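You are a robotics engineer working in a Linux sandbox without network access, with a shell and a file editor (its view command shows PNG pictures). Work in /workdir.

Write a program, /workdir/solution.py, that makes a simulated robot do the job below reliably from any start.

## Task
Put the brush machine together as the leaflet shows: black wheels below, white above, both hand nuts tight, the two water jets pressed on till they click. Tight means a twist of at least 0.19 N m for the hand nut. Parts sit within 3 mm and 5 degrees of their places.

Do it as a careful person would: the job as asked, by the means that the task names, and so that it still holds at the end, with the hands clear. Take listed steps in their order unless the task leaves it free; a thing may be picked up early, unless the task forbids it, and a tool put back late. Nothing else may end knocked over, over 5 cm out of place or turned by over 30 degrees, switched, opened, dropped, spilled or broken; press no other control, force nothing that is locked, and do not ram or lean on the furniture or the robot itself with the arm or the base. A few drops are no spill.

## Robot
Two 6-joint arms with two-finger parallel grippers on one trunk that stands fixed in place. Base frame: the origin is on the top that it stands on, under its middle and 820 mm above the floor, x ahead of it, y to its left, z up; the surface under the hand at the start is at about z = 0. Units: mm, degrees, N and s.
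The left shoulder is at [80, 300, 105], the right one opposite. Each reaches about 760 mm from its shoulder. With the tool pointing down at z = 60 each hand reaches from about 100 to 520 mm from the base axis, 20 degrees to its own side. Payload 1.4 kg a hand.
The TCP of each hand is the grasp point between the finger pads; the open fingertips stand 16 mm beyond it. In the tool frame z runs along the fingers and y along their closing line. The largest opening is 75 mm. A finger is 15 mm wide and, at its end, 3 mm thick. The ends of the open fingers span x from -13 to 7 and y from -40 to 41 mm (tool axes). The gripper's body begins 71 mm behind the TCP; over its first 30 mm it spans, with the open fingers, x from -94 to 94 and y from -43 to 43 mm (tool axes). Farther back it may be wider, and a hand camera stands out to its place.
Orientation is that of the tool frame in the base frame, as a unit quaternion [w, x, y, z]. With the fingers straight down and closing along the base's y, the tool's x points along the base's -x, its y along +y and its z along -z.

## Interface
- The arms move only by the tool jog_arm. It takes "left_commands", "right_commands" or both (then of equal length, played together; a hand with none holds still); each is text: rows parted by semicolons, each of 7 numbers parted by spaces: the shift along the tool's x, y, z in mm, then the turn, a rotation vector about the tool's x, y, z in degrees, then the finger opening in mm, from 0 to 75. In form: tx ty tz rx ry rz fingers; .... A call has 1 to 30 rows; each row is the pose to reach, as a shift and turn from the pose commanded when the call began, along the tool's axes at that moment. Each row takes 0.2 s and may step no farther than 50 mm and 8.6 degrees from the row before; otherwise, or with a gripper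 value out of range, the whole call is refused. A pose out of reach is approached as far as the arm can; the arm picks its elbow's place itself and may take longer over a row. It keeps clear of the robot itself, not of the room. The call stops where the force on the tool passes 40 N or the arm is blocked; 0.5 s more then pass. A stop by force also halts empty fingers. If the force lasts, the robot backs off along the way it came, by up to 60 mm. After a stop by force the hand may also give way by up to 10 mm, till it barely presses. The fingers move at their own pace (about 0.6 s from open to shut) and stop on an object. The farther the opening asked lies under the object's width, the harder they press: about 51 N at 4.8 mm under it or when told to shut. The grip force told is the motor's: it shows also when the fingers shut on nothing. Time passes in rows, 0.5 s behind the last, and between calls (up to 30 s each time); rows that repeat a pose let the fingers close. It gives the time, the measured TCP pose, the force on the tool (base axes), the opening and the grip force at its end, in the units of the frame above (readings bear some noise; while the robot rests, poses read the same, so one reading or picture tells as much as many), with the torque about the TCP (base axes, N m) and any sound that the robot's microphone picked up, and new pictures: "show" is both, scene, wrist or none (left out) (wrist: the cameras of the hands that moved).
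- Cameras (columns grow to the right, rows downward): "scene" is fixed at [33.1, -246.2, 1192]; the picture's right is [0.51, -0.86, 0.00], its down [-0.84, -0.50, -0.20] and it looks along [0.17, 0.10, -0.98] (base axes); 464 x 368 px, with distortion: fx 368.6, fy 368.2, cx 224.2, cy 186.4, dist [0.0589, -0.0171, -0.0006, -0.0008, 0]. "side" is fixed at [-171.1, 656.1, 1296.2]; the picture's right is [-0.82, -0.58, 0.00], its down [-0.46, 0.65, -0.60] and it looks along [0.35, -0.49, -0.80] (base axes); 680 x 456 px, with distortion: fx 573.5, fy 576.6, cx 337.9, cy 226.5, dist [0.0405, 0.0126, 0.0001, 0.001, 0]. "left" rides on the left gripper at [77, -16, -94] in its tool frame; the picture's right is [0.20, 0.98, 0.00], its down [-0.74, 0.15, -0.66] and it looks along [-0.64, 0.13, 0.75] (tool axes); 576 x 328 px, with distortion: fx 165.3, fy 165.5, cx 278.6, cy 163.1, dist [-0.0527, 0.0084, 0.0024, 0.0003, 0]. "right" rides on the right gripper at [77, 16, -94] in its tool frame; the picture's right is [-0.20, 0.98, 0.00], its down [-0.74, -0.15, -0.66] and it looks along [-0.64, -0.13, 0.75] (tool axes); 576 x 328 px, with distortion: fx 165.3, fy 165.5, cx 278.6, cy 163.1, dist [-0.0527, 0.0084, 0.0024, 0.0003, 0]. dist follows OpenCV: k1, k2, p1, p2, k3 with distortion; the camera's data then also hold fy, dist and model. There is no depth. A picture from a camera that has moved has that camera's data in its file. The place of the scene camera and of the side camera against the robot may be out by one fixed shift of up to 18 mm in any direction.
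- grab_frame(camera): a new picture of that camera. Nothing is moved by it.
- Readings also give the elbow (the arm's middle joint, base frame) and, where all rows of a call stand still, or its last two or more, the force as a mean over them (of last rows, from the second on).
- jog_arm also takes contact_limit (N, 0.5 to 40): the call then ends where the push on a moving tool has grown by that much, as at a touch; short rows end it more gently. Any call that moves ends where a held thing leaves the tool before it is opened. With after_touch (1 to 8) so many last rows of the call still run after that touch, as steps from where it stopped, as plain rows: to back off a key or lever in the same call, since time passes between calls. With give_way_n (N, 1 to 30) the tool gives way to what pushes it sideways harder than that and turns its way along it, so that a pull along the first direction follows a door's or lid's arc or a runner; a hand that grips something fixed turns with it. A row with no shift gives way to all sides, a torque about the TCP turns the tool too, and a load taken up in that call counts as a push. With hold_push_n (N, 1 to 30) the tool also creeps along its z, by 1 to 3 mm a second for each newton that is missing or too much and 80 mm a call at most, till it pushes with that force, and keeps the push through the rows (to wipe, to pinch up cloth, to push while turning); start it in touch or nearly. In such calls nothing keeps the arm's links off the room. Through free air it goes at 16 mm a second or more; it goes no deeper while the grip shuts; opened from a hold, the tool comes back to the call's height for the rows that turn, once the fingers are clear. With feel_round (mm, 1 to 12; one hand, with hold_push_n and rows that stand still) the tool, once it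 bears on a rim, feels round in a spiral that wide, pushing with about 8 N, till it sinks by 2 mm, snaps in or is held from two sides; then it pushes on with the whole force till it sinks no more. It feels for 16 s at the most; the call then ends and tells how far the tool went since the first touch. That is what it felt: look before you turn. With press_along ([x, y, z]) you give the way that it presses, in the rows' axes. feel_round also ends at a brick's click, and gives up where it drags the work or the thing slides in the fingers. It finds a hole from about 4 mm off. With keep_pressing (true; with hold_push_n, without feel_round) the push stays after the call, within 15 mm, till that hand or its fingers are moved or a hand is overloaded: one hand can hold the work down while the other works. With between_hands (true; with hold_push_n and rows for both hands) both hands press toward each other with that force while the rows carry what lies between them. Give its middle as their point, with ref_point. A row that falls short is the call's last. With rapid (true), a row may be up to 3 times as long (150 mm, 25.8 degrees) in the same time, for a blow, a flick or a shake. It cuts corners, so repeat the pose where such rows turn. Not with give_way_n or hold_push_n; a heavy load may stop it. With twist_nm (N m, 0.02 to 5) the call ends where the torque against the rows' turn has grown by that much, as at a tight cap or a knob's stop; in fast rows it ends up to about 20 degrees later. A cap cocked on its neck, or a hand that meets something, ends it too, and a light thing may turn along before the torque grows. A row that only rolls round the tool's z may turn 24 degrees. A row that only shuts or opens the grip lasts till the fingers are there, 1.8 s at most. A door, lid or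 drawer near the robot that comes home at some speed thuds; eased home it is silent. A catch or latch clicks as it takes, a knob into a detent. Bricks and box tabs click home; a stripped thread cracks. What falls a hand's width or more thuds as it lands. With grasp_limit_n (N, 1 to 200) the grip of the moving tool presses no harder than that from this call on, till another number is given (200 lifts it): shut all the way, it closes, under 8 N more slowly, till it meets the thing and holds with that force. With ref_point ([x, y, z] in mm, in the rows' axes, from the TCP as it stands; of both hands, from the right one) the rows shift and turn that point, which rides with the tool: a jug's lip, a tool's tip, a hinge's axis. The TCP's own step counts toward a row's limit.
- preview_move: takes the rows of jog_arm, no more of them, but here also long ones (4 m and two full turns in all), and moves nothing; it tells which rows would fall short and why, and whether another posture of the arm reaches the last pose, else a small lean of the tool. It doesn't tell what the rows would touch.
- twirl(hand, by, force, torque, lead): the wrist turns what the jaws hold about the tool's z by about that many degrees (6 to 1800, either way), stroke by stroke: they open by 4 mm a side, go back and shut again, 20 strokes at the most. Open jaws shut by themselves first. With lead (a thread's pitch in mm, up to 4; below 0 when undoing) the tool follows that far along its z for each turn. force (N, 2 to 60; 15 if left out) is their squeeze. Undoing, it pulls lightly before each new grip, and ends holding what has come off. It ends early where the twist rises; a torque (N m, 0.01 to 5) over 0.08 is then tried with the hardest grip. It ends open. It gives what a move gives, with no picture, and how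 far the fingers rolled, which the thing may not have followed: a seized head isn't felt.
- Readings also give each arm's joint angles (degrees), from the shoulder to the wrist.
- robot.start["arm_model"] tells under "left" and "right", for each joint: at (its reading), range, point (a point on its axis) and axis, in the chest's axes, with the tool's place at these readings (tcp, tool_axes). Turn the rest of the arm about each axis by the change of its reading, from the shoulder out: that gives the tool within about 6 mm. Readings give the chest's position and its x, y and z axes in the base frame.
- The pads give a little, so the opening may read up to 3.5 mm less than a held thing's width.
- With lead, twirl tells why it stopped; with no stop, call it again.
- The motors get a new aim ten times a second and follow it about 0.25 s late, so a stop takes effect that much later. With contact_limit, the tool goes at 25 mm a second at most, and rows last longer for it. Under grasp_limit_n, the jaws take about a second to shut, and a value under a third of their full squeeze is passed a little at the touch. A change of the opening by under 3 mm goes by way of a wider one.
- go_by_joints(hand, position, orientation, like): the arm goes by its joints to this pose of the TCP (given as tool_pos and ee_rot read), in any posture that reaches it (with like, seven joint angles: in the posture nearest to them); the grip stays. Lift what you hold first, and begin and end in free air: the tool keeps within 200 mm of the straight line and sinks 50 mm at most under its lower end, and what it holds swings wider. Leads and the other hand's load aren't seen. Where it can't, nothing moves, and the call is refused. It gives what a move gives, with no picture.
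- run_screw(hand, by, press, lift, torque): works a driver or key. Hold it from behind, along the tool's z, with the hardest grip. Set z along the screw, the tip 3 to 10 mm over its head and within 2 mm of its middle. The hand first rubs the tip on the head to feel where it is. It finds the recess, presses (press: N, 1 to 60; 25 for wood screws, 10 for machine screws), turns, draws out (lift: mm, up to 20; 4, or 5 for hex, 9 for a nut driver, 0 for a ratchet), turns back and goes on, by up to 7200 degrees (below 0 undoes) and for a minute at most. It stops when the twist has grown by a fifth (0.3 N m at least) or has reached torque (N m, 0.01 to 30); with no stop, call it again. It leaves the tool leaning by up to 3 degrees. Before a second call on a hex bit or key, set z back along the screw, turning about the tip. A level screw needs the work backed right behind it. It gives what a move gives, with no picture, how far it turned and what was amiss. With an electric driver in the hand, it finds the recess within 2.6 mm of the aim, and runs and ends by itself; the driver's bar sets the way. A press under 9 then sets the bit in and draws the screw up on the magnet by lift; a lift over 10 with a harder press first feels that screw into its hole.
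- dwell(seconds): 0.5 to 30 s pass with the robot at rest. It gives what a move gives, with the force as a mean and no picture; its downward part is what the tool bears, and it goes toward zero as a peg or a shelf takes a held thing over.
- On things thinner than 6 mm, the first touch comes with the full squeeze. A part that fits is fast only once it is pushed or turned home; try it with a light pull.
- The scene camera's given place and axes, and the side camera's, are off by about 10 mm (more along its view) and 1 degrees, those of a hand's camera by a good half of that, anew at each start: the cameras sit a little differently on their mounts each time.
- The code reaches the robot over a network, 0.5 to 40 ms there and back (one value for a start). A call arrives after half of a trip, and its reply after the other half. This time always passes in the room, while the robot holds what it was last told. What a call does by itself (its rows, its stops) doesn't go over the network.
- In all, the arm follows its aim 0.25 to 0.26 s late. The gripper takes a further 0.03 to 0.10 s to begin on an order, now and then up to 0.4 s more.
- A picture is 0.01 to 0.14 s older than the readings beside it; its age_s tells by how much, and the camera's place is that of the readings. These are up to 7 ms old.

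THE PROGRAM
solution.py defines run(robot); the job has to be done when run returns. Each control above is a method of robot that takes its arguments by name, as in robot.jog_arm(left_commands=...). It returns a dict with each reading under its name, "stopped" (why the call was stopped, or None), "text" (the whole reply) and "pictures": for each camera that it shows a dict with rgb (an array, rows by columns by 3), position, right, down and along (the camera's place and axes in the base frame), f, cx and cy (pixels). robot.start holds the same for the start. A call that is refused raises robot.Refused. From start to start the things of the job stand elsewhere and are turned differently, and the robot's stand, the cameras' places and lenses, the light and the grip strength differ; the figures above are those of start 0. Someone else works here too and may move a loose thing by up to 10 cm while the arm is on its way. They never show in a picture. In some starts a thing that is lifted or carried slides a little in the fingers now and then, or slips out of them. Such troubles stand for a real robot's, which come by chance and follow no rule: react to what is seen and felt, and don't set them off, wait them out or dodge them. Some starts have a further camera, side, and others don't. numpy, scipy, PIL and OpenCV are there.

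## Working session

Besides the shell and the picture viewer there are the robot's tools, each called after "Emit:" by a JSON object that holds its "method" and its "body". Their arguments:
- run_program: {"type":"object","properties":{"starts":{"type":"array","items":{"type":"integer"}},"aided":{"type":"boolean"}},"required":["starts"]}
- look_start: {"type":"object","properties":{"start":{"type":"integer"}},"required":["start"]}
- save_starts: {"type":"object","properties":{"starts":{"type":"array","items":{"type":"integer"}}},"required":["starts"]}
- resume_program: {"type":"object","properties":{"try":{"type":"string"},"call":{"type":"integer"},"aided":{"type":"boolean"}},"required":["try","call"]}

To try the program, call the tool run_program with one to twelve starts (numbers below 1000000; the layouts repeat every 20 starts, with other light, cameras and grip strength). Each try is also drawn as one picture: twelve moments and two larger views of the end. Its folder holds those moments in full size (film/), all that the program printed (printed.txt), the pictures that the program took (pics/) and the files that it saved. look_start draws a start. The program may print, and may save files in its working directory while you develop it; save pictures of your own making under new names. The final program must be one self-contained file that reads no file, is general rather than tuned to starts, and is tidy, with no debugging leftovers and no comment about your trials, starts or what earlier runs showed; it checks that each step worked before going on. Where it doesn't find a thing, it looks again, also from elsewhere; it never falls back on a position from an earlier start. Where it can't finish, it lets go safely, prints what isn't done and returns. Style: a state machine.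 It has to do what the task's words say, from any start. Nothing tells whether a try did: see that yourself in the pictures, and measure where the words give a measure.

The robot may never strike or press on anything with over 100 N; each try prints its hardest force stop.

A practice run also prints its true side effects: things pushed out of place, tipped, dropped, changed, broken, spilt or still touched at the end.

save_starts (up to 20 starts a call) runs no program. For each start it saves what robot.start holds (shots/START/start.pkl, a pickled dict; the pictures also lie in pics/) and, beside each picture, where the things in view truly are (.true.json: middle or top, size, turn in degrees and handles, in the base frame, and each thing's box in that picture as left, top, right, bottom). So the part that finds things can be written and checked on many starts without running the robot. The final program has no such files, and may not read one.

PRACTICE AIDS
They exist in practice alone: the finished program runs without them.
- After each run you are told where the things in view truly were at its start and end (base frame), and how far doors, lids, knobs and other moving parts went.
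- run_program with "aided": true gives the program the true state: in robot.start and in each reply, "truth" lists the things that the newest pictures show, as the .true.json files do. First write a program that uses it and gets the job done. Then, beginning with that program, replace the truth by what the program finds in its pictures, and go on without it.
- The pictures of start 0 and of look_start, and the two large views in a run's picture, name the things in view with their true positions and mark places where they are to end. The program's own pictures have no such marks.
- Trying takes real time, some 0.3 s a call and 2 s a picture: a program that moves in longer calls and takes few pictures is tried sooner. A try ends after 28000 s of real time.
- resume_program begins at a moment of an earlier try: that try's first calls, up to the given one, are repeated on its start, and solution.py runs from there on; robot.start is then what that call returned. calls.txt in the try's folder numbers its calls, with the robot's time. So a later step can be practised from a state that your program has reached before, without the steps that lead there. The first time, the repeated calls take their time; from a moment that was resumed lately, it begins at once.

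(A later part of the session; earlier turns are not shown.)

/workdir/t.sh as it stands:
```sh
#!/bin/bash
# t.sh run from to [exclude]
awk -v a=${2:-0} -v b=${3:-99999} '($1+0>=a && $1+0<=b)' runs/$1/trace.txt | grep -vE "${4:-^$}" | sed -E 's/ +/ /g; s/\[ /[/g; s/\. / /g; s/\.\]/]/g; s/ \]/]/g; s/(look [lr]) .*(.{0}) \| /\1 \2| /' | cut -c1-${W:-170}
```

View /workdir/tmp/v.png

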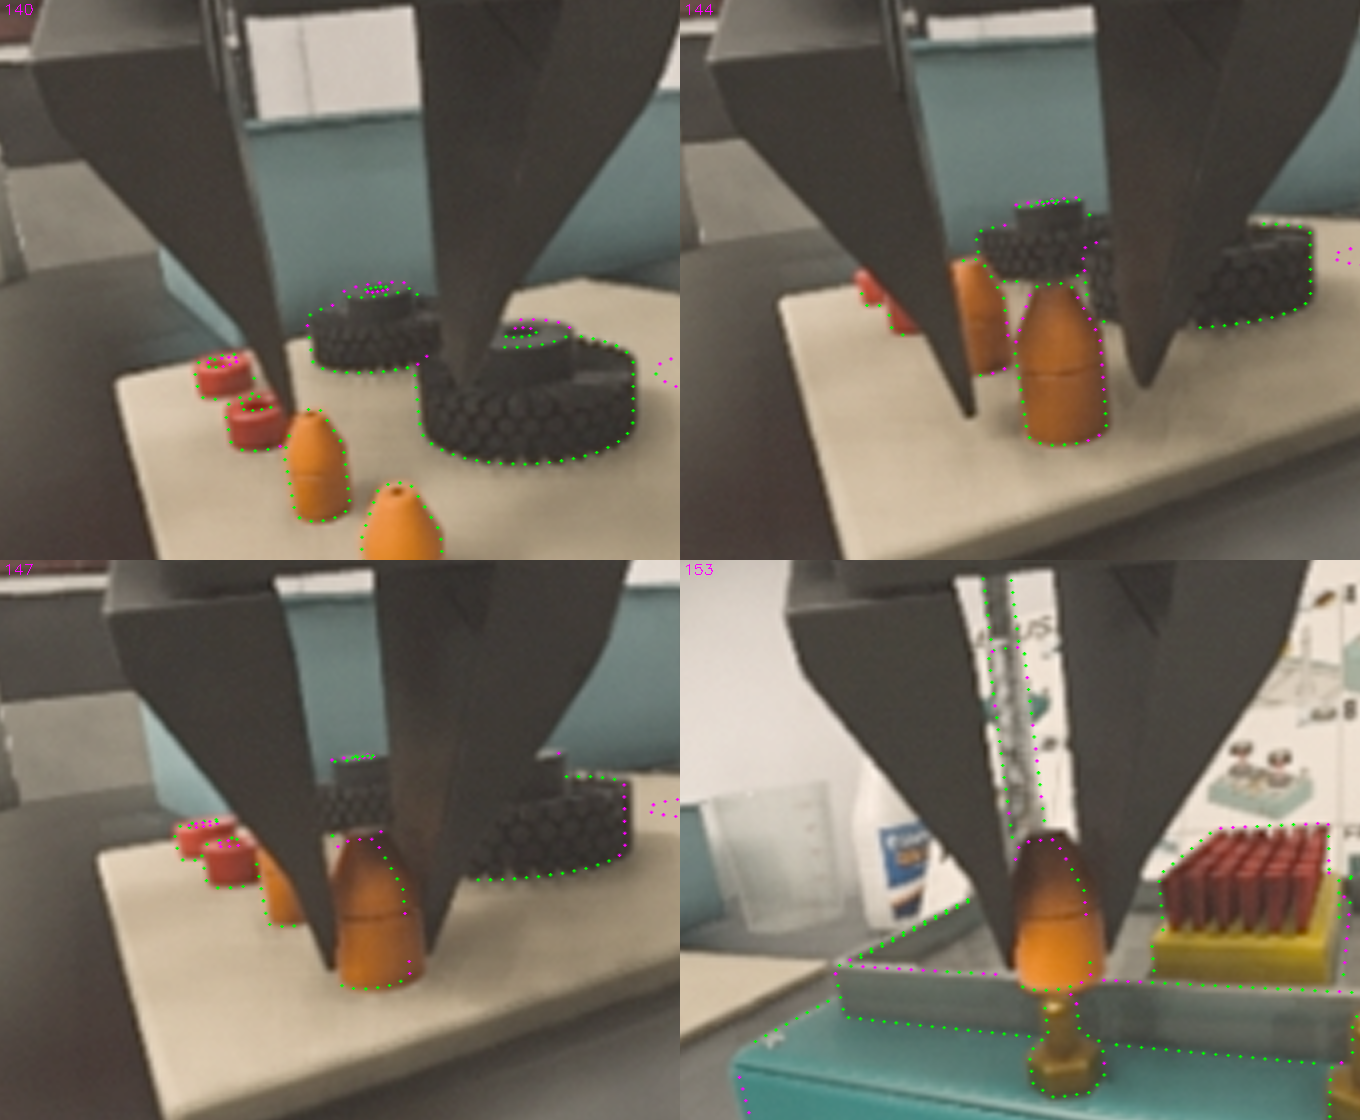

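```bash
cd /workdir && for s in 9 10; do grep -E " plan |MOVED" runs/009_start$s/trace.txt | sed -E 's/ +/ /g' | awk '{printf "%s %s %s %s %s; ", $1,$3,$4,$5,($7=="False"?"relay":"")}'; echo; done; grep -h "find clamp disc \[" runs/009_start*/trace.txt | grep -v -E "\[ ?[0-9. ]+-[345]" | cut -c1-100; awk '/> press/{f=1} /> release/{f=0} f' runs/009_start10/trace.txt | sed -E 's/ +/ /g' | cut -c1-150; W=190 ./t.sh 009_start10 826 875 'settle' | cut -c1-190
```

```text
51 plan splpan left relay; 72 plan splpan right ; 114 plan solbru right ; 143 plan watjet right ; 169 retrace MOVED watjet ; 175 plan watjet left ; 203 plan blawhe left ; 241 plan blawhe right ; 282 plan sparin left ; 324 plan sparin left relay; 344 plan sparin right ; 377 plan whiwhe right ; 407 plan whiwhe right ; 417 plan whiwhe right ; 453 plan cladis right ; 466 retrace MOVED cladis ; 486 plan cladis left relay; 543 plan cladis right ; 566 plan hannut right ; 715 plan hannut right ; 863 plan splgua right ; 883 retrace MOVED splgua ; 887 retrace MOVED splgua ; 905 retrace MOVED splgua ; 910 retrace MOVED splgua ; 917 retrace MOVED splgua ; 922 retrace MOVED splgua ; 923 retrace MOVED splgua ; 928 retrace MOVED splgua ; 929 retrace MOVED splgua ; 934 retrace MOVED splgua ; 949 retrace MOVED splgua ; 952 retrace MOVED splgua ; 953 retrace MOVED splgua ; 957 retrace MOVED splgua ; 958 retrace MOVED splgua ; 963 retrace MOVED splgua ; 964 retrace MOVED splgua ; 967 retrace MOVED splgua ; 968 retrace MOVED splgua ; 973 retrace MOVED splgua ; 974 retrace MOVED splgua ; 979 retrace MOVED splgua ; 
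51 plan splpan left relay; 73 plan splpan right ; 108 plan solbru right ; 133 plan watjet right ; 155 retrace MOVED watjet ; 161 plan watjet left ; 187 retrace MOVED watjet ; 193 plan blawhe left ; 239 plan blawhe left relay; 257 plan blawhe right ; 297 plan sparin left ; 336 plan sparin left relay; 354 plan sparin right ; 383 plan whiwhe right ; 392 retrace MOVED whiwhe ; 417 plan whiwhe right ; 445 plan cladis right ; 469 plan cladis right ; 496 plan hannut right ; 638 plan hannut right ; 786 plan splgua right ; 808 retrace MOVED splgua ; 812 retrace MOVED splgua ; 818 retrace MOVED splgua ; 821 retrace MOVED splgua ; 822 retrace MOVED splgua ; 825 retrace MOVED splgua ; 826 retrace MOVED splgua ; 829 retrace MOVED splgua ; 842 retrace MOVED splgua ; 847 retrace MOVED splgua ; 
42 60   find clamp disc [396.8 251.8  12. ] [ 65.8 627.8  -0.5]
42 60   find clamp disc [413.9 271.5  12. ] [ 82.9 647.5  -0.5]
155 313 > press
156 314 !! None {'heard': 'snap'}
156 314 lower to -8.0 (7,) h -11.4 off [ -2.3 -1.9 -11.4 -0.4 0.6 0.1] F[-3.8 -1.5 2.6] w16.9 T[ 278. -134. 105.] y-113.0 t1
157 315 lower to -10.9 h -11.1 off [ -2. -1.7 -11.1 -0.1 0.6 -0.1] F[1.7 0.5 3.8] w16.9 T[ 278. -134. 105.] y-113.0 t1
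187 387 > press
188 389 !! None {'heard': 'snap'}
188 389 lower to -4.2 (7,) h -9.1 off [-0.1 -3.5 -9.1 -0.5 -0.2 -0.2] F[ 2.9 -7.5 7. ] w17.1 T[ 278. -198. 105.] y157.0 t1
189 390 lower to -8.6 h -8.3 off [ 1.8 -3.4 -8.3 -0.7 -0.2 0. ] F[ 2.3 -7.8 -1.5] w17.1 T[ 278. -198. 105.] y157.0 t1
826 1799 retrace MOVED splgua
826 1799 look r | splgua[4.1 -22.2 0.8] y1.3 t8.9/14 macbas[3.5 -3.5 -0.3] y-0.1
826 1799 > lower
827 1802 lower to 46.9 h 57.8 off [-2.5 -7.9 57.8 -0.5 -8.8 -0.8] F[0.4 -5.4 11.9] w5.2 T[416 -155 196] y88.0 t14
828 1803 lower to 57.8 h 58.2 off [-2.1 -7.9 58.2 -0.6 -8.9 -0.7] F[-6 -5.5 -1.3] w5.2 T[416 -155 196] y88.0 t14
829 1803 retrace MOVED splgua
829 1803 look l | macbas[3.5 -3.5 -0.3] y-0.1
830 1803 look r | splgua[4.6 -4.5 0.2] y0.4 t14.1/14 macbas[3.5 -3.5 -0.3] y-0.1
832 1811 lower to 43.6 h 44.0 off [1.3 -5.7 44 -2.5 -8.1 -0.1] F[-1.1 1.4 8] w5.2 T[420 -169 183] y90.0 t9
832 1811 stir to 2.0 h 44.0 off [1.3 -5.7 44 -2.5 -8.1 -0.1] F[-1.1 1.4 8] w5.2 T[420 -169 183] y90.0 t9
833 1812 lower to 32.0 h 44.1 off [1.8 -5.4 44.1 -2.3 -7.9 -0] F[-5.5 1.8 6.1] w5.2 T[421 -169 184] y90.0 t8
834 1813 lower to 44.1 h 45.0 off [1.7 -5.1 45 -2.2 -8.3 0] F[5 -0.8 6.7] w5.2 T[420 -169 184] y90.0 t9
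835 1813 look l | macbas[3.5 -3.5 -0.3] y-0.1
836 1813 look r | splgua[5 -4.7 0.1] y0.0 t8.6/9 macbas[3.5 -3.5 -0.3] y-0.1
838 1821 lower to 42.4 h 43.8 off [2.3 -6.2 43.8 -2.7 -8.3 0.3] F[2.8 1.7 10.6] w5.2 T[421 -169 183] y90.0 t9
838 1821 stir to 3.5 h 43.8 off [2.3 -6.2 43.8 -2.7 -8.3 0.3] F[2.8 1.7 10.6] w5.2 T[421 -169 183] y90.0 t9
839 1823 lower to 31.8 h 43.5 off [2.5 -6.2 43.5 -2.7 -8.2 0.3] F[-4.2 1.8 9.3] w5.2 T[421 -169 183] y90.0 t9
840 1824 lower to 43.5 h 44.3 off [2.7 -6.2 44.3 -2.7 -8.4 0.3] F[2.5 1.5 7.7] w5.2 T[421 -169 183] y90.0 t9
841 1824 look l | macbas[3.5 -3.5 -0.3] y-0.1
842 1824 retrace MOVED splgua
842 1824 look r | splgua[5 -21.7 -1.2] y1.0 t11.4/9 macbas[3.5 -3.5 -0.3] y-0.1
844 1832 lower to 53.3 h 54.9 off [-1.7 -7.2 54.9 -0.2 -8.3 -0.6] F[6.7 -4.4 7.9] w5.2 T[417 -156 192] y88.0 t13
844 1832 stir to 2.0 h 54.9 off [-1.7 -7.2 54.9 -0.2 -8.3 -0.6] F[6.7 -4.4 7.9] w5.2 T[417 -156 192] y88.0 t13
845 1834 lower to 42.9 h 54.6 off [-1.1 -7.5 54.5 -0.4 -8.3 -0.6] F[-3.2 -6.4 7.7] w5.2 T[417 -156 192] y88.0 t13
846 1835 lower to 54.6 h 55.0 off [-1 -7 55 -0.2 -8.5 -0.6] F[5.5 -3.9 7.2] w5.2 T[417 -156 192] y88.0 t13
847 1835 retrace MOVED splgua
847 1835 look l | macbas[3.5 -3.5 -0.3] y-0.1
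848 1835 look r | splgua[5.2 -4.7 1] y0.4 t14.0/13 macbas[3.5 -3.5 -0.3] y-0.1
850 1843 lower to 41.8 h 45.5 off [1.8 -5 45.5 -2.4 -8 -0.6] F[-4.7 0.4 4.1] w5.2 T[420 -167 185] y89.0 t8
850 1843 stir to 5.0 h 45.5 off [1.8 -5 45.5 -2.4 -8 -0.6] F[-4.7 0.4 4.1] w5.2 T[420 -167 185] y89.0 t8
851 1844 lower to 33.5 h 45.5 off [1.9 -5 45.5 -2.2 -7.9 -0.4] F[-4.7 1.7 9.2] w5.2 T[420 -168 185] y90.0 t8
852 1845 lower to 45.5 h 46.4 off [1.8 -4.9 46.4 -1.9 -8.3 -0.5] F[4.5 1.8 7.9] w5.2 T[420 -168 185] y90.0 t8
853 1845 look l | macbas[3.5 -3.5 -0.3] y-0.1
854 1845 look r | splgua[4.9 -5 0.9] y-0.5 t8.5/8 macbas[3.5 -3.5 -0.3] y-0.1
856 1854 lower to 43.3 h 45.6 off [2.3 -7.6 45.5 -2.6 -8.5 0.3] F[-5.7 -0.3 1.3] w5.2 T[420 -170 184] y90.0 t9
856 1854 stir to 3.5 h 45.6 off [2.3 -7.6 45.5 -2.6 -8.5 0.3] F[-5.7 -0.3 1.3] w5.2 T[420 -170 184] y90.0 t9
857 1855 lower to 33.6 h 45.2 off [2.1 -7.5 45.1 -2.6 -8.4 0.2] F[-5 -0.4 9.1] w5.2 T[420 -170 184] y90.0 t9
858 1856 lower to 45.2 h 45.8 off [2.2 -7.5 45.8 -2.5 -8.5 0.1] F[1.3 0.5 7.9] w5.2 T[420 -170 184] y90.0 t9
859 1856 look l | macbas[3.5 -3.5 -0.3] y-0.1
860 1856 look r | splgua[5.3 -4.4 0.6] y0.2 t8.9/9 macbas[3.5 -3.5 -0.3] y-0.1
860 1856 TROUBLE lower: the splash guard does not go down
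860 1856 > recover
861 1859 lower to 57.7 h 49.4 off [-0 -0.1 49.4 -0.8 -8.1 -0] F[0.7 -0.4 -3] w5.2 T[419 -165 187] y90.0 t8
862 1860 lower to 49.4 h 45.4 off [0.2 -0.3 45.4 -0.8 -7.9 -0.2] F[3.5 -0.7 2.6] w5.2 T[419 -165 183] y90.0 t8
862 1860 > release
863 1861 fingers 34.0 F[0.7 1 0.2] w34.5
864 1862 > verify
865 1862 look r | macbas[3.5 -3.5 -0.3] y-0.1
865 1862 > choose
865 1862 > inspect
870 1875 look r | macbas[3.5 -3.5 -0.3] y-0.1
872 1878 look r | macbas[3.5 -3.5 -0.3] y-0.1
874 1881 look r | macbas[3.5 -3.5 -0.3] y-0.1
874 1881 > finish
875 1888 TROUBLE The brush machine is together.
875 1888 cpu 117
```

```bash
cd /workdir && W=150 ./t.sh 009_start10 384 402 'settle|lower to' | cut -c1-150; echo; W=150 ./t.sh 009_start9 405 416 | cut -c1-150; W=150 ./t.sh 009_start9 456 472 'settle|lower to' | cut -c1-150; echo;  W=150 ./t.sh 009_start10 140 158 'settle' | cut -c1-150; echo; W=150 ./t.sh 009_start10 790 826 'settle' | cut -c1-150
```

```text
386 825 look r | whiwhe[2.5 -3.4 0] macbas[3.6 -3.4 -0.3] y-0.2
389 827 look r | macbas[3.6 -3.5 -0.3] y-0.2
391 833 fingers 0 F[-1.8 -0.1 -0.2] w33.6
392 833 retrace MOVED whiwhe
392 833 look r | whiwhe[-0.3 -2.8 1.2] macbas[3.6 -3.5 -0.3] y-0.2
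393 835 > bring
396 843 look r | whiwhe[1.5 -4.7 1.2] macbas[3.6 -3.5 -0.4] y-0.2
399 852 look r | whiwhe[1.8 -4.5 0.6] t0.1/1 macbas[3.6 -3.5 -0.4] y-0.2
402 860 look r | whiwhe[2.2 -4 0.4] t0.1/1 macbas[3.6 -3.5 -0.4] y-0.2
402 860 > lower

406 863 > verify
407 863 look r | macbas[-5.8 -7.5 -0.3] y-1.6
407 863 > choose
407 863 plan whiwhe right direct True at [413 -565.2 12] head -30 pitch 32 q [-35 19 102 24 89 -6]
407 863 > pick
411 882 settle [-0.7 -0.6 -1.7 0.2 0.2 -0.1] droop [0.1 5.3 2.9 0.8 0.8 -0.5]
412 882 look r | whiwhe[-16.6 -10.3 -0]
414 884 TROUBLE pick: the fingers do not get down to the white wheel
414 884 > recover
415 885 fingers 52.0 F[1.4 -0.4 2.5] w52.2
456 974 look r | cladis[-12.7 -7.6 -0.8] macbas[-5.8 -7.5 -0.3] y-1.6
459 977 look r | macbas[-5.8 -7.5 -0.3] y-1.6
461 983 fingers 0 F[-2.1 2 -0.2] w42.6
462 983 look r | cladis[-11.3 -6.9 -0.7] t0.3/1 macbas[-5.8 -7.5 -0.3] y-1.6
463 985 > bring
466 994 retrace MOVED cladis
466 994 look r | cladis[-4.9 -7.5 0.1] t0.3/1 macbas[-5.8 -7.5 -0.4] y-1.6
469 1002 look r | cladis[-4.9 -8 -0.8] t0.1/1 macbas[-5.8 -7.5 -0.4] y-1.6
472 1011 look r | cladis[-4.2 -7.7 -0.8] t0.1/1 macbas[-5.8 -7.5 -0.4] y-1.6

141 285 look r | 
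143 290 fingers 0 F[0.2 -1.3 0.7] w16.9
144 290 look r | watjet[2.4 -1.9 0.1] t0.1/1
145 292 > bring
147 297 look r | watjet[4.2 -2.4 -0.4] macbas[3 -3.9 -0.2] y-0.1
150 305 look r | watjet[4 -2.8 0.1] macbas[3 -3.9 -0.2] y-0.2
152 310 look r | watjet[2.9 -3 -0.1] t0.1/1 macbas[3 -3.9 -0.2] y-0.2
152 310 > lower
153 311 lower to 6.6 h 6.7 off [0.6 -0.6 6.7 0 0.1 -0.2] F[-0.1 0 3.3] w16.9 T[278 -135 112] y-113.0 t0
154 313 lower to 3.0 h 3.2 off [0 -0.3 3.2 0.1 0 -0.1] F[2.8 1 2.2] w16.9 T[278 -135 109] y-113.0 t0
155 313 retrace MOVED watjet
155 313 look r | watjet[1.8 -3 -10.7] t3.2/0 macbas[3.1 -3.9 -0.2] y-0.2
155 313 > press
156 314 !! None {'heard': 'snap'}
156 314 lower to -8.0 (7,) h -11.4 off [-2.3 -1.9 -11.4 -0.4 0.6 0.1] F[-3.8 -1.5 2.6] w16.9 T[278 -134 105] y-113.0 t1
157 315 lower to -10.9 h -11.1 off [-2 -1.7 -11.1 -0.1 0.6 -0.1] F[1.7 0.5 3.8] w16.9 T[278 -134 105] y-113.0 t1
157 315 > release
158 316 fingers 34.0 F[1.3 0.1 2.3] w33.3

792 1716 look r | splgua[3.9 -4.2 -0.6] y-0.1 macbas[3.6 -3.5 -0.3] y-0.1
795 1720 look r | macbas[3.6 -3.5 -0.3] y-0.1
799 1733 fingers 0 F[-5.7 0.5 -0.3] w5.3
800 1733 look r | splgua[4.7 -3.7 -0.8] y0.4 t0.1/1 macbas[3.6 -3.5 -0.3] y-0.1
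801 1735 > bring
806 1759 look l | macbas[3.5 -3.5 -0.3] y-0.1
807 1759 look l | macbas[3.5 -3.5 -0.3] y-0.1
808 1759 retrace MOVED splgua
808 1759 look r | splgua[4.9 -22.6 -5.5] y1.1 t12.4/7 macbas[3.5 -3.5 -0.3] y-0.1
812 1770 retrace MOVED splgua
812 1770 look l | macbas[3.5 -3.5 -0.3] y-0.1
813 1770 look r | splgua[4.8 -3.7 0.9] y0.6 t11.7/12 macbas[3.5 -3.5 -0.3] y-0.1
817 1780 look l | macbas[3.5 -3.5 -0.3] y-0.1
818 1780 retrace MOVED splgua
818 1780 look r | splgua[5.2 -23.5 -4] y0.5 t12.4/8 macbas[3.5 -3.5 -0.3] y-0.1
821 1790 retrace MOVED splgua
821 1790 look l | macbas[3.5 -3.5 -0.3] y-0.1
822 1790 retrace MOVED splgua
822 1790 look r | splgua[4.9 -22.6 1.1] y1.3 t8.8/14 macbas[3.5 -3.5 -0.3] y-0.1
825 1799 retrace MOVED splgua
825 1799 look l | macbas[3.5 -3.5 -0.3] y-0.1
826 1799 retrace MOVED splgua
826 1799 look r | splgua[4.1 -22.2 0.8] y1.3 t8.9/14 macbas[3.5 -3.5 -0.3] y-0.1
826 1799 > lower
```

```bash
cd /workdir && wc -l src/*.py && cat src/a_head.py src/b_vision.py
```

```text
  116 src/a_head.py
  335 src/b_vision.py
  142 src/c_shapes.py
   81 src/d_belief.py
  268 src/e_arm.py
  276 src/f_world.py
  123 src/g_plan.py
  214 src/h_hand.py
  284 src/i_job.py
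 1839 total
import itertools
from collections import namedtuple
from enum import Enum, auto
from functools import cached_property

import cv2
import numpy as np
from scipy.linalg import block_diag
from scipy.spatial import ConvexHull
from scipy.spatial.transform import Rotation

# ---------------------------------------------------------------------------
# Poses (4 x 4 matrices; mm and degrees)
# ---------------------------------------------------------------------------


def pose(shift=(0, 0, 0), turn=(0, 0, 0)):
    """The pose with this origin, turned by this rotation vector."""
    matrix = np.eye(4)
    matrix[:3, :3] = cv2.Rodrigues(np.radians(np.array(turn, float)))[0]
    matrix[:3, 3] = shift
    return matrix


def inverse(matrix):
    result = np.eye(4)
    result[:3, :3] = matrix[:3, :3].T
    result[:3, 3] = -matrix[:3, :3].T @ matrix[:3, 3]
    return result


def apply(matrix, points):
    return np.asarray(points, float) @ matrix[:3, :3].T + matrix[:3, 3]


def from_axes(origin, axes):
    matrix = pose(origin)
    matrix[:3, :3] = Rotation.from_matrix(np.array(axes, float).T).as_matrix()
    return matrix


def turn_of(matrix):
    return np.degrees(cv2.Rodrigues(np.ascontiguousarray(matrix[:3, :3]))[0][:, 0])


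def yaw_of(matrix):
    return np.degrees(np.arctan2(matrix[1, 0] - matrix[0, 1], matrix[0, 0] + matrix[1, 1]))


def tilt_of(matrix):
    return np.degrees(np.arccos(np.clip(matrix[2, 2], -1, 1)))


def upright(position=(0, 0, 0), yaw=0.0):
    return pose(position, (0, 0, yaw))


def leaning(position, yaw, pitch):
    """A tool pose that closes level, its fingers swung from straight down toward the yaw by the pitch."""
    return upright(position, yaw) @ pose(turn=(0, 180 - pitch, 0))


def heading(tool):
    """The yaw of a tool pose, as leaning counts it."""
    return yaw_of(tool @ pose(turn=(0, 180, 0)))


def nudged(matrix, step):
    """The pose shifted by step[:3] and turned about its origin by step[3:], in the outer axes."""
    result = pose(turn=step[3:6]) @ matrix
    result[:3, 3] = matrix[:3, 3] + step[:3]
    return result


def shifted(matrix, x=0.0, y=0.0, z=0.0):
    return pose((x, y, z)) @ matrix


def gap(target, source):
    """The step that nudges source onto target."""
    return np.concatenate([target[:3, 3] - source[:3, 3], turn_of(target @ inverse(source))])


def lever(offset):
    """Turns a small step about one point into the same step about a point at this offset from it."""
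    x, y, z = np.radians(offset)
    matrix = np.eye(6)
    matrix[:3, 3:] = ((0, z, -y), (-z, 0, x), (y, -x, 0))
    return matrix


def step_axes(matrix):
    """Turns a step given in the pose's own axes into the outer axes."""
    return np.kron(np.eye(2), matrix[:3, :3])


def norm(vector):
    return float(np.linalg.norm(vector))


def wrap(angle, period=360.0):
    return (angle + period / 2) % period - period / 2


def spread(*sigmas):
    return np.diag(np.square(np.array(sigmas, float)))


def grid(*axes):
    return np.stack(np.meshgrid(*axes, indexing="ij"), -1).reshape(-1, len(axes)).astype(float)


def span(half, step):
    return np.arange(-int(half / step), int(half / step) + 1) * float(step)


# ---------------------------------------------------------------------------
# Seeing: shapes made of convex bodies, fitted to the edges in a picture
# ---------------------------------------------------------------------------

# What falls off across a body's outline, as weights on red, green and blue.
CONTRAST = {
    "teal": (-1.0, 0.5, 0.5),
    "red": (0.9, -0.9, 0.0),
    "yellow": (0.5, 0.3, -0.8),
    "orange": (0.7, 0.0, -0.7),
    "blue": (-0.8, 0.0, 0.8),
    "dark": (-0.33, -0.34, -0.33),
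    "light": (0.33, 0.34, 0.33),
    "any": (0.0, 0.0, 0.0),
}


class Body:
    """The hull of some points, grown by a rounding radius. With no contrast it shows no outline."""

    def __init__(self, points, contrast=None, weight=1.0, rounding=0.0, solid=True):
        self.points = np.array(points, float)
        self.contrast, self.weight, self.rounding, self.solid = contrast, weight, rounding, solid
        self.centre = self.points.mean(0)
        self.radius = np.linalg.norm(self.points - self.centre, axis=1).max() + rounding

    @cached_property
    def planes(self):
        return np.unique(ConvexHull(self.points).equations.round(5), axis=0)

    def distance(self, points):
        """How far each point lies outside the body, at the least."""
        return (points @ self.planes[:, :3].T + self.planes[:, 3]).max(1) - self.rounding

    def filling(self, spacing):
        """The body's corners and a lattice of points inside it."""
        bounds = zip(self.points.min(0) - self.rounding, self.points.max(0) + self.rounding)
        lattice = grid(*(np.linspace(low, high, int((high - low) / spacing) + 2) for low, high in bounds))
        return np.vstack([self.points, lattice[self.distance(lattice) < 0.5]])

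    def hides(self, eye, points, margin):
        """Which points lie behind the body, or within the margin of its shadow."""
        hidden = np.zeros(len(points), bool)
        if not self.solid:
            return hidden
        rays, offset = points - eye, self.centre - eye
        along = np.clip(rays @ offset / (rays ** 2).sum(1), 0, 1)
        near = np.linalg.norm(rays * along[:, None] - offset, axis=1) < self.radius + margin
        if not near.any():
            return hidden
        rate = rays[near] @ self.planes[:, :3].T + 1e-9
        depth = self.planes[:, :3] @ eye + self.planes[:, 3] - self.rounding
        for grow in (-0.4 - self.rounding / 2, margin):
            cross = (grow - depth) / rate
            enter = np.where(rate < 0, cross, 0).max(1)
            leave = np.where(rate > 0, cross, np.inf).min(1)
            hidden[near] |= (enter < leave) & ((enter if grow < 0 else leave) < 1)
        return hidden


class View:
    """A picture and its lens. Points are given in the camera's own axes."""

    def __init__(self, picture):
        self.rgb = np.asarray(picture["rgb"], np.float32)
        self.size = np.array(self.rgb.shape[1::-1])
        self.focal = np.array([picture["f"], picture.get("fy", picture["f"])], float)
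        self.centre = np.array([picture["cx"], picture["cy"]], float)
        self.dist = np.array(picture.get("dist", np.zeros(5)), float)
        self.widest = 2 * ((self.size / 2 / self.focal) ** 2).sum()
        self.stated = from_axes(picture["position"], [picture[axis] for axis in ("right", "down", "along")])
        self.slopes = {}

    def pixels(self, points):
        flat = np.clip(points[..., :2] / np.maximum(points[..., 2:], 1e-3), -4, 4)
        x, y = flat[..., 0], flat[..., 1]
        k1, k2, p1, p2, k3 = self.dist
        square = x * x + y * y
        capped = np.minimum(square, self.widest)
        scale = 1 + capped * (k1 + capped * (k2 + capped * k3))
        bent = np.stack([x * scale + 2 * p1 * x * y + p2 * (square + 2 * x * x),
                         y * scale + 2 * p2 * x * y + p1 * (square + 2 * y * y)], -1)
        return bent * self.focal + self.centre

    def holds(self, pixels, border=3):
        return ((pixels >= border) & (pixels <= self.size - 1 - border)).all(-1)

    @staticmethod
    def read(image, pixels, how=cv2.INTER_LINEAR):
        where = pixels.astype(np.float32)
        return cv2.remap(image, where[..., 0], where[..., 1], how, borderMode=cv2.BORDER_REPLICATE)

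    @cached_property
    def hues(self):
        """Each pixel's red over green, green over blue, and brightness, against the picture's white."""
        smooth = cv2.GaussianBlur(self.rgb, (0, 0), 1)
        grey = smooth.mean(2)
        colour = (smooth + 1) / smooth[grey >= np.percentile(grey, 88)].mean(0)
        return np.dstack([-np.diff(colour, axis=2) / colour.sum(2, keepdims=True), colour.mean(2)])

    def tint(self, colour):
        """How like the colour (its hues and their tolerances) each pixel is, from 0 to 1."""
        hues, tolerances = colour
        return np.exp(-0.5 * (((self.hues - hues) / tolerances) ** 4).sum(2)).astype(np.float32)

    def uncovered(self, scene):
        """A mask of the pixels that none of the scene's (shape, pose) pairs covers."""
        mask = np.ones(self.rgb.shape[:2], np.uint8)
        for shape, placed in scene:
            for body in shape:
                corners = self.pixels(apply(placed, body.points)).astype(np.int32)
                cv2.fillConvexPoly(mask, cv2.convexHull(corners), 0)
        return cv2.erode(mask, np.ones((5, 5), np.uint8))

    def edge_strength(self, pixels, normals, contrast, blur):
        """How sharply the given contrast falls off along the normals, against the local brightness."""
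        if blur not in self.slopes:
            smooth = cv2.GaussianBlur(self.rgb, (0, 0), blur)
            light = cv2.GaussianBlur(self.rgb.mean(2), (0, 0), 6)[..., None] + 50
            gain = np.float32(np.hypot(blur, 1.0) * 2.5 / 8) / light
            self.slopes[blur] = [cv2.Sobel(smooth, -1, *axis) * gain for axis in ((1, 0), (0, 1))]
        how = cv2.INTER_CUBIC if blur <= 1 else cv2.INTER_LINEAR
        right, down = (self.read(slope, pixels, how) for slope in self.slopes[blur])
        across = right * normals[..., :1] + down * normals[..., 1:]
        along = down * normals[..., :1] - right * normals[..., 1:]
        signed = -(across * contrast).sum(-1) - 0.5 * np.abs((along * contrast).sum(-1))
        unsigned = (np.linalg.norm(across, axis=-1) - 0.5 * np.linalg.norm(along, axis=-1)) / 2
        return np.maximum(np.where(contrast.any(-1), signed, unsigned), 0)


Outline = namedtuple("Outline", "points outward contrast weight body")


def joined(outlines):
    return Outline(*(np.concatenate(column) for column in zip(*outlines)))


def body_outline(view, body, placed, spacing):
    """Evenly spaced points on the body's silhouette, and the way out from each, in its own axes."""
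    seen = apply(placed, body.points)
    front = np.flatnonzero(seen[:, 2] > 15)
    if len(front) < 3:
        return np.zeros((0, 3)), np.zeros((0, 3))
    flat = seen[front, :2] / seen[front, 2:]
    rim = cv2.convexHull(flat.astype(np.float32), returnPoints=False)[:, 0]
    start, end = front[rim], front[np.roll(rim, -1)]
    lengths = np.linalg.norm(view.pixels(seen[end]) - view.pixels(seen[start]), axis=1) + 1e-6
    count = max(int(lengths.sum() / spacing), 10)
    place = np.interp((np.arange(count) + 0.5) * lengths.sum() / count,
                      np.r_[0, np.cumsum(lengths)], np.arange(len(rim) + 1))
    start, end, part = start[place.astype(int)], end[place.astype(int)], place % 1
    part = part * seen[start, 2] / (part * seen[start, 2] + (1 - part) * seen[end, 2])
    side = body.points[end] - body.points[start]
    points = body.points[start] + part[:, None] * side
    outward = np.cross(side, points - inverse(placed)[:3, 3])
    outward /= np.linalg.norm(outward, axis=1, keepdims=True) + 1e-9
    outward *= np.sign(((points - body.centre) * outward).sum(1, keepdims=True))
    return points + body.rounding * outward, outward


def hidden_by(scene, points, margin=1.5):
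    """Which points (camera axes) are hidden by any of the scene's (shape, pose) pairs."""
    hidden = np.zeros(len(points), bool)
    for shape, placed in scene:
        back = inverse(placed)
        local = apply(back, points)
        for body in shape:
            hidden |= body.hides(back[:3, 3], local, margin)
    return hidden


def outline(view, shape, placed, scene=(), spacing=3.0, whole=False):
    """The visible edges of a shape; with whole, also those that fall outside the picture."""
    eye, found = inverse(placed)[:3, 3], []
    for number, body in enumerate(shape):
        if body.contrast:
            points, outward = body_outline(view, body, placed, spacing)
            free = np.ones(len(points), bool)
            for other in shape:
                if other is not body and other.contrast == body.contrast != "any" and body.solid:
                    free &= ~other.hides(eye, eye + 3 * (points + outward - eye), 0)
            ones = np.ones(free.sum())
            found.append((points[free], outward[free], np.outer(ones, CONTRAST[body.contrast]),
                          ones * body.weight, np.full(len(ones), number)))
    edges = joined(found)
    seen = apply(placed, edges.points)
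    keep = (seen[:, 2] > 15) & (whole | view.holds(view.pixels(seen)))
    if keep.any():
        keep[keep] = ~hidden_by([(shape, placed), *scene], seen[keep])
    return Outline(*(column[keep] for column in edges))


def outlines(view, pairs, scene, spacing=3.0):
    """The outline of each (shape, pose) pair, as far as the others and the scene leave it in sight."""
    return [outline(view, *pair, [*pairs[:n], *pairs[n + 1:], *scene], spacing) for n, pair in enumerate(pairs)]


def edge_pixels(view, edges, placed):
    """Pixels and outward normals of the edges, for one pose or a stack of poses."""
    axes, origin = np.swapaxes(placed[..., :3, :3], -1, -2), placed[..., None, :3, 3]
    seen = edges.points @ axes + origin
    pixels = view.pixels(seen)
    along = view.pixels(seen + 0.1 * np.cross(edges.outward @ axes, seen / np.maximum(seen[..., 2:], 1))) - pixels
    normals = np.stack([-along[..., 1], along[..., 0]], -1)
    return pixels, normals / (np.linalg.norm(normals, axis=-1, keepdims=True) + 1e-9)


def edge_slopes(view, edges, placed, normals):
    """How many pixels each edge point moves along its normal for a small step of its shape."""
    seen = apply(placed, edges.points)
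    moved = view.pixels(seen + 0.01 * np.eye(3)[:, None]) - view.pixels(seen)
    slope = (moved * normals).sum(-1).T / 0.01
    return np.hstack([slope, np.radians(np.cross(seen - placed[:3, 3], slope))])


def likeness(strength):
    return strength / (strength + 0.08)


def agreement(edges, weight, hits):
    """The share of hits among the edges that fix the shape along its x, or along its y, whichever is less."""
    overall = ((hits * weight).sum(-1) / (weight.sum(-1) + 1e-9))[..., None]
    facing = edges.outward[:, :2] ** 2
    return (((hits * weight) @ facing + 2 * overall) / (weight @ facing + 2)).min(-1)


def score_poses(view, edges, poses, blur, mask=None):
    """For each pose, how well the edges lie on the picture's own, from 0 to 1."""
    scores = []
    for chunk in np.array_split(poses, 1 + len(poses) // 200):
        pixels, normals = edge_pixels(view, edges, chunk)
        weight = edges.weight * view.holds(pixels)
        if mask is not None:
            weight = weight * view.read(mask, pixels, cv2.INTER_NEAREST)
        match = likeness(view.edge_strength(pixels, normals, edges.contrast, blur))
        total = agreement(edges, weight, match) * weight.sum(1) + (match * weight).sum(1)
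        scores.append(total / (2 * weight.sum(1) + 0.3 * edges.weight.sum()))
    return np.concatenate(scores)


def best_step(view, edges, placed, covariance):
    """The step within the covariance that lays the edges best, searched along the ways that show most."""
    slopes = edge_slopes(view, edges, placed, edge_pixels(view, edges, placed)[1])
    root = np.linalg.cholesky(covariance)
    _, shows, ways = np.linalg.svd(slopes @ root / np.sqrt(len(slopes)), full_matrices=False)
    pitch = max(1.5, np.prod(np.maximum(6 * shows[:3], 1.5)) ** (1 / 3) / 17)
    amounts = grid(*(span(3 * pixels, pitch) / pixels for pixels in shows[:3]))
    steps = amounts @ ways[:3] @ root.T
    scores = score_poses(view, edges, np.array([nudged(placed, step) for step in steps]), 2.5 if pitch > 2 else 1.5)
    return steps[(scores * (1 - 0.02 * (amounts ** 2).sum(1))).argmax()]


def match_edges(view, edges, placed, reach):
    """For each edge point: its normal, the way to the best edge near it, and that edge's likeness."""
    pixels, normals = edge_pixels(view, edges, placed)
    steps = np.arange(-np.ceil(4 * reach) - 2, np.ceil(4 * reach) + 3) / 2
    strength = view.edge_strength(pixels[:, None] + steps[:, None] * normals[:, None], normals[:, None],
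                                  edges.contrast[:, None], 0.6 if reach < 2.5 else 1.0)
    before, middle, after = strength[:, :-2], strength[:, 1:-1], strength[:, 2:]
    peaks = likeness(middle) * ((middle >= before) & (middle > after))
    best = np.arange(len(pixels)), (peaks * np.exp(-0.5 * (steps[1:-1] / reach) ** 2)).argmax(1)
    bend = np.minimum(before[best] - 2 * middle[best] + after[best], -1e-9)
    way = steps[1:-1][best[1]] + 0.25 * np.clip((before[best] - after[best]) / bend, -1, 1)
    return normals, way, peaks[best]


Fit = namedtuple("Fit", "steps covariance support counts")


def fit(view, pairs, covariance, scene=(), reaches=(4, 3, 2, 1.5, 1, 1)):
    """Find a step for each (shape, pose) pair, within their joint covariance, that suits the picture.

    Each outline may also seem a fraction of a pixel too fat or thin. Its support tells which share
    of it has an edge under it in the end, its count how much of it is in sight.
    """
    number, size = len(pairs), len(covariance)
    prior = block_diag(np.linalg.inv(covariance), np.eye(number) / 0.3 ** 2)
    values, information = np.zeros(size + number), prior
    support, counts = np.zeros(number), np.zeros(number)
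    for turn, reach in enumerate(reaches):
        moved = [(shape, nudged(placed, values[6 * n:6 * n + 6])) for n, (shape, placed) in enumerate(pairs)]
        if turn % 2 == 0:
            in_sight = outlines(view, moved, scene)
        rows = []
        for n, edges in enumerate(in_sight):
            counts[n] = edges.weight.sum()
            if counts[n]:
                normals, way, match = match_edges(view, edges, moved[n][1], reach)
                slope = np.zeros((len(way), len(values)))
                slope[:, 6 * n:6 * n + 6] = edge_slopes(view, edges, moved[n][1], normals)
                slope[:, size + n] = 1
                miss = way - values[size + n]
                support[n] = agreement(edges, edges.weight, np.minimum(match / 0.4, 1) * (np.abs(miss) < 1.2))
                rows.append((slope, miss, edges.weight * match))
        if not rows:
            break
        slope, miss, weight = (np.concatenate(column) for column in zip(*rows))
        step = np.zeros(len(values))
        for _ in range(5):
            trust = weight / (1 + ((miss - slope @ step) / (0.7 * reach)) ** 2) ** 2 / (1.5 * reach)
            information = prior + slope.T @ (slope * trust[:, None])
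            step = np.linalg.solve(information, slope.T @ (trust * miss) - prior @ values)
        values = values + step
    return Fit(values[:size], np.linalg.inv(information)[:size, :size], support, counts)


def candidates(view, camera, kind, spots, mask):
    """Upright poses on the given spots at which the picture shows the kind's colour and outline, best first."""
    back, tint = inverse(camera), view.tint(kind.colour)
    yaw_step = np.clip(600 / kind.reach, 4, 20)
    yaws = span(kind.symmetry / 2, yaw_step) if kind.symmetry else [0]
    tinted = []
    for yaw in yaws:
        probes = apply(upright(yaw=yaw), np.vstack([kind.probes, kind.surroundings]))
        pixels = view.pixels(apply(back, spots[:, None] + probes))
        shown = view.holds(pixels) * view.read(mask, pixels, cv2.INTER_NEAREST)
        inside, outside = np.split(view.read(tint, pixels) * shown, [len(kind.probes)], 1)
        inside = inside.sum(1) / np.maximum(shown[:, :len(kind.probes)].sum(1), 0.7 * len(kind.probes))
        tinted.append(np.c_[spots, np.full(len(spots), yaw), inside, inside - 0.5 * outside.mean(1)][inside > 0.4])
    tinted = np.vstack(tinted)
    tinted = tinted[np.argsort(-tinted[:, 5])[:3000]]
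    tiles, tile_of = np.unique(np.c_[tinted[:, :2] // 70, tinted[:, 3] // 25], axis=0, return_inverse=True)
    scores = np.zeros(len(tinted))
    for tile in range(len(tiles)):
        members = np.flatnonzero(tile_of.ravel() == tile)
        poses = np.array([back @ upright(row[:3], row[3]) for row in tinted[members]])
        edges = outline(view, kind.shape, poses[0], spacing=2 + kind.reach / 25, whole=True)
        if len(edges.points):
            scores[members] = score_poses(view, edges, poses, 1.5, mask) * np.sqrt(tinted[members, 4])
    while len(scores) and scores.max() > 0.12:
        best = tinted[scores.argmax()]
        yield upright(best[:3], best[3])
        scores[np.linalg.norm(tinted[:, :2] - best[:2], axis=1) < 15] = 0
```

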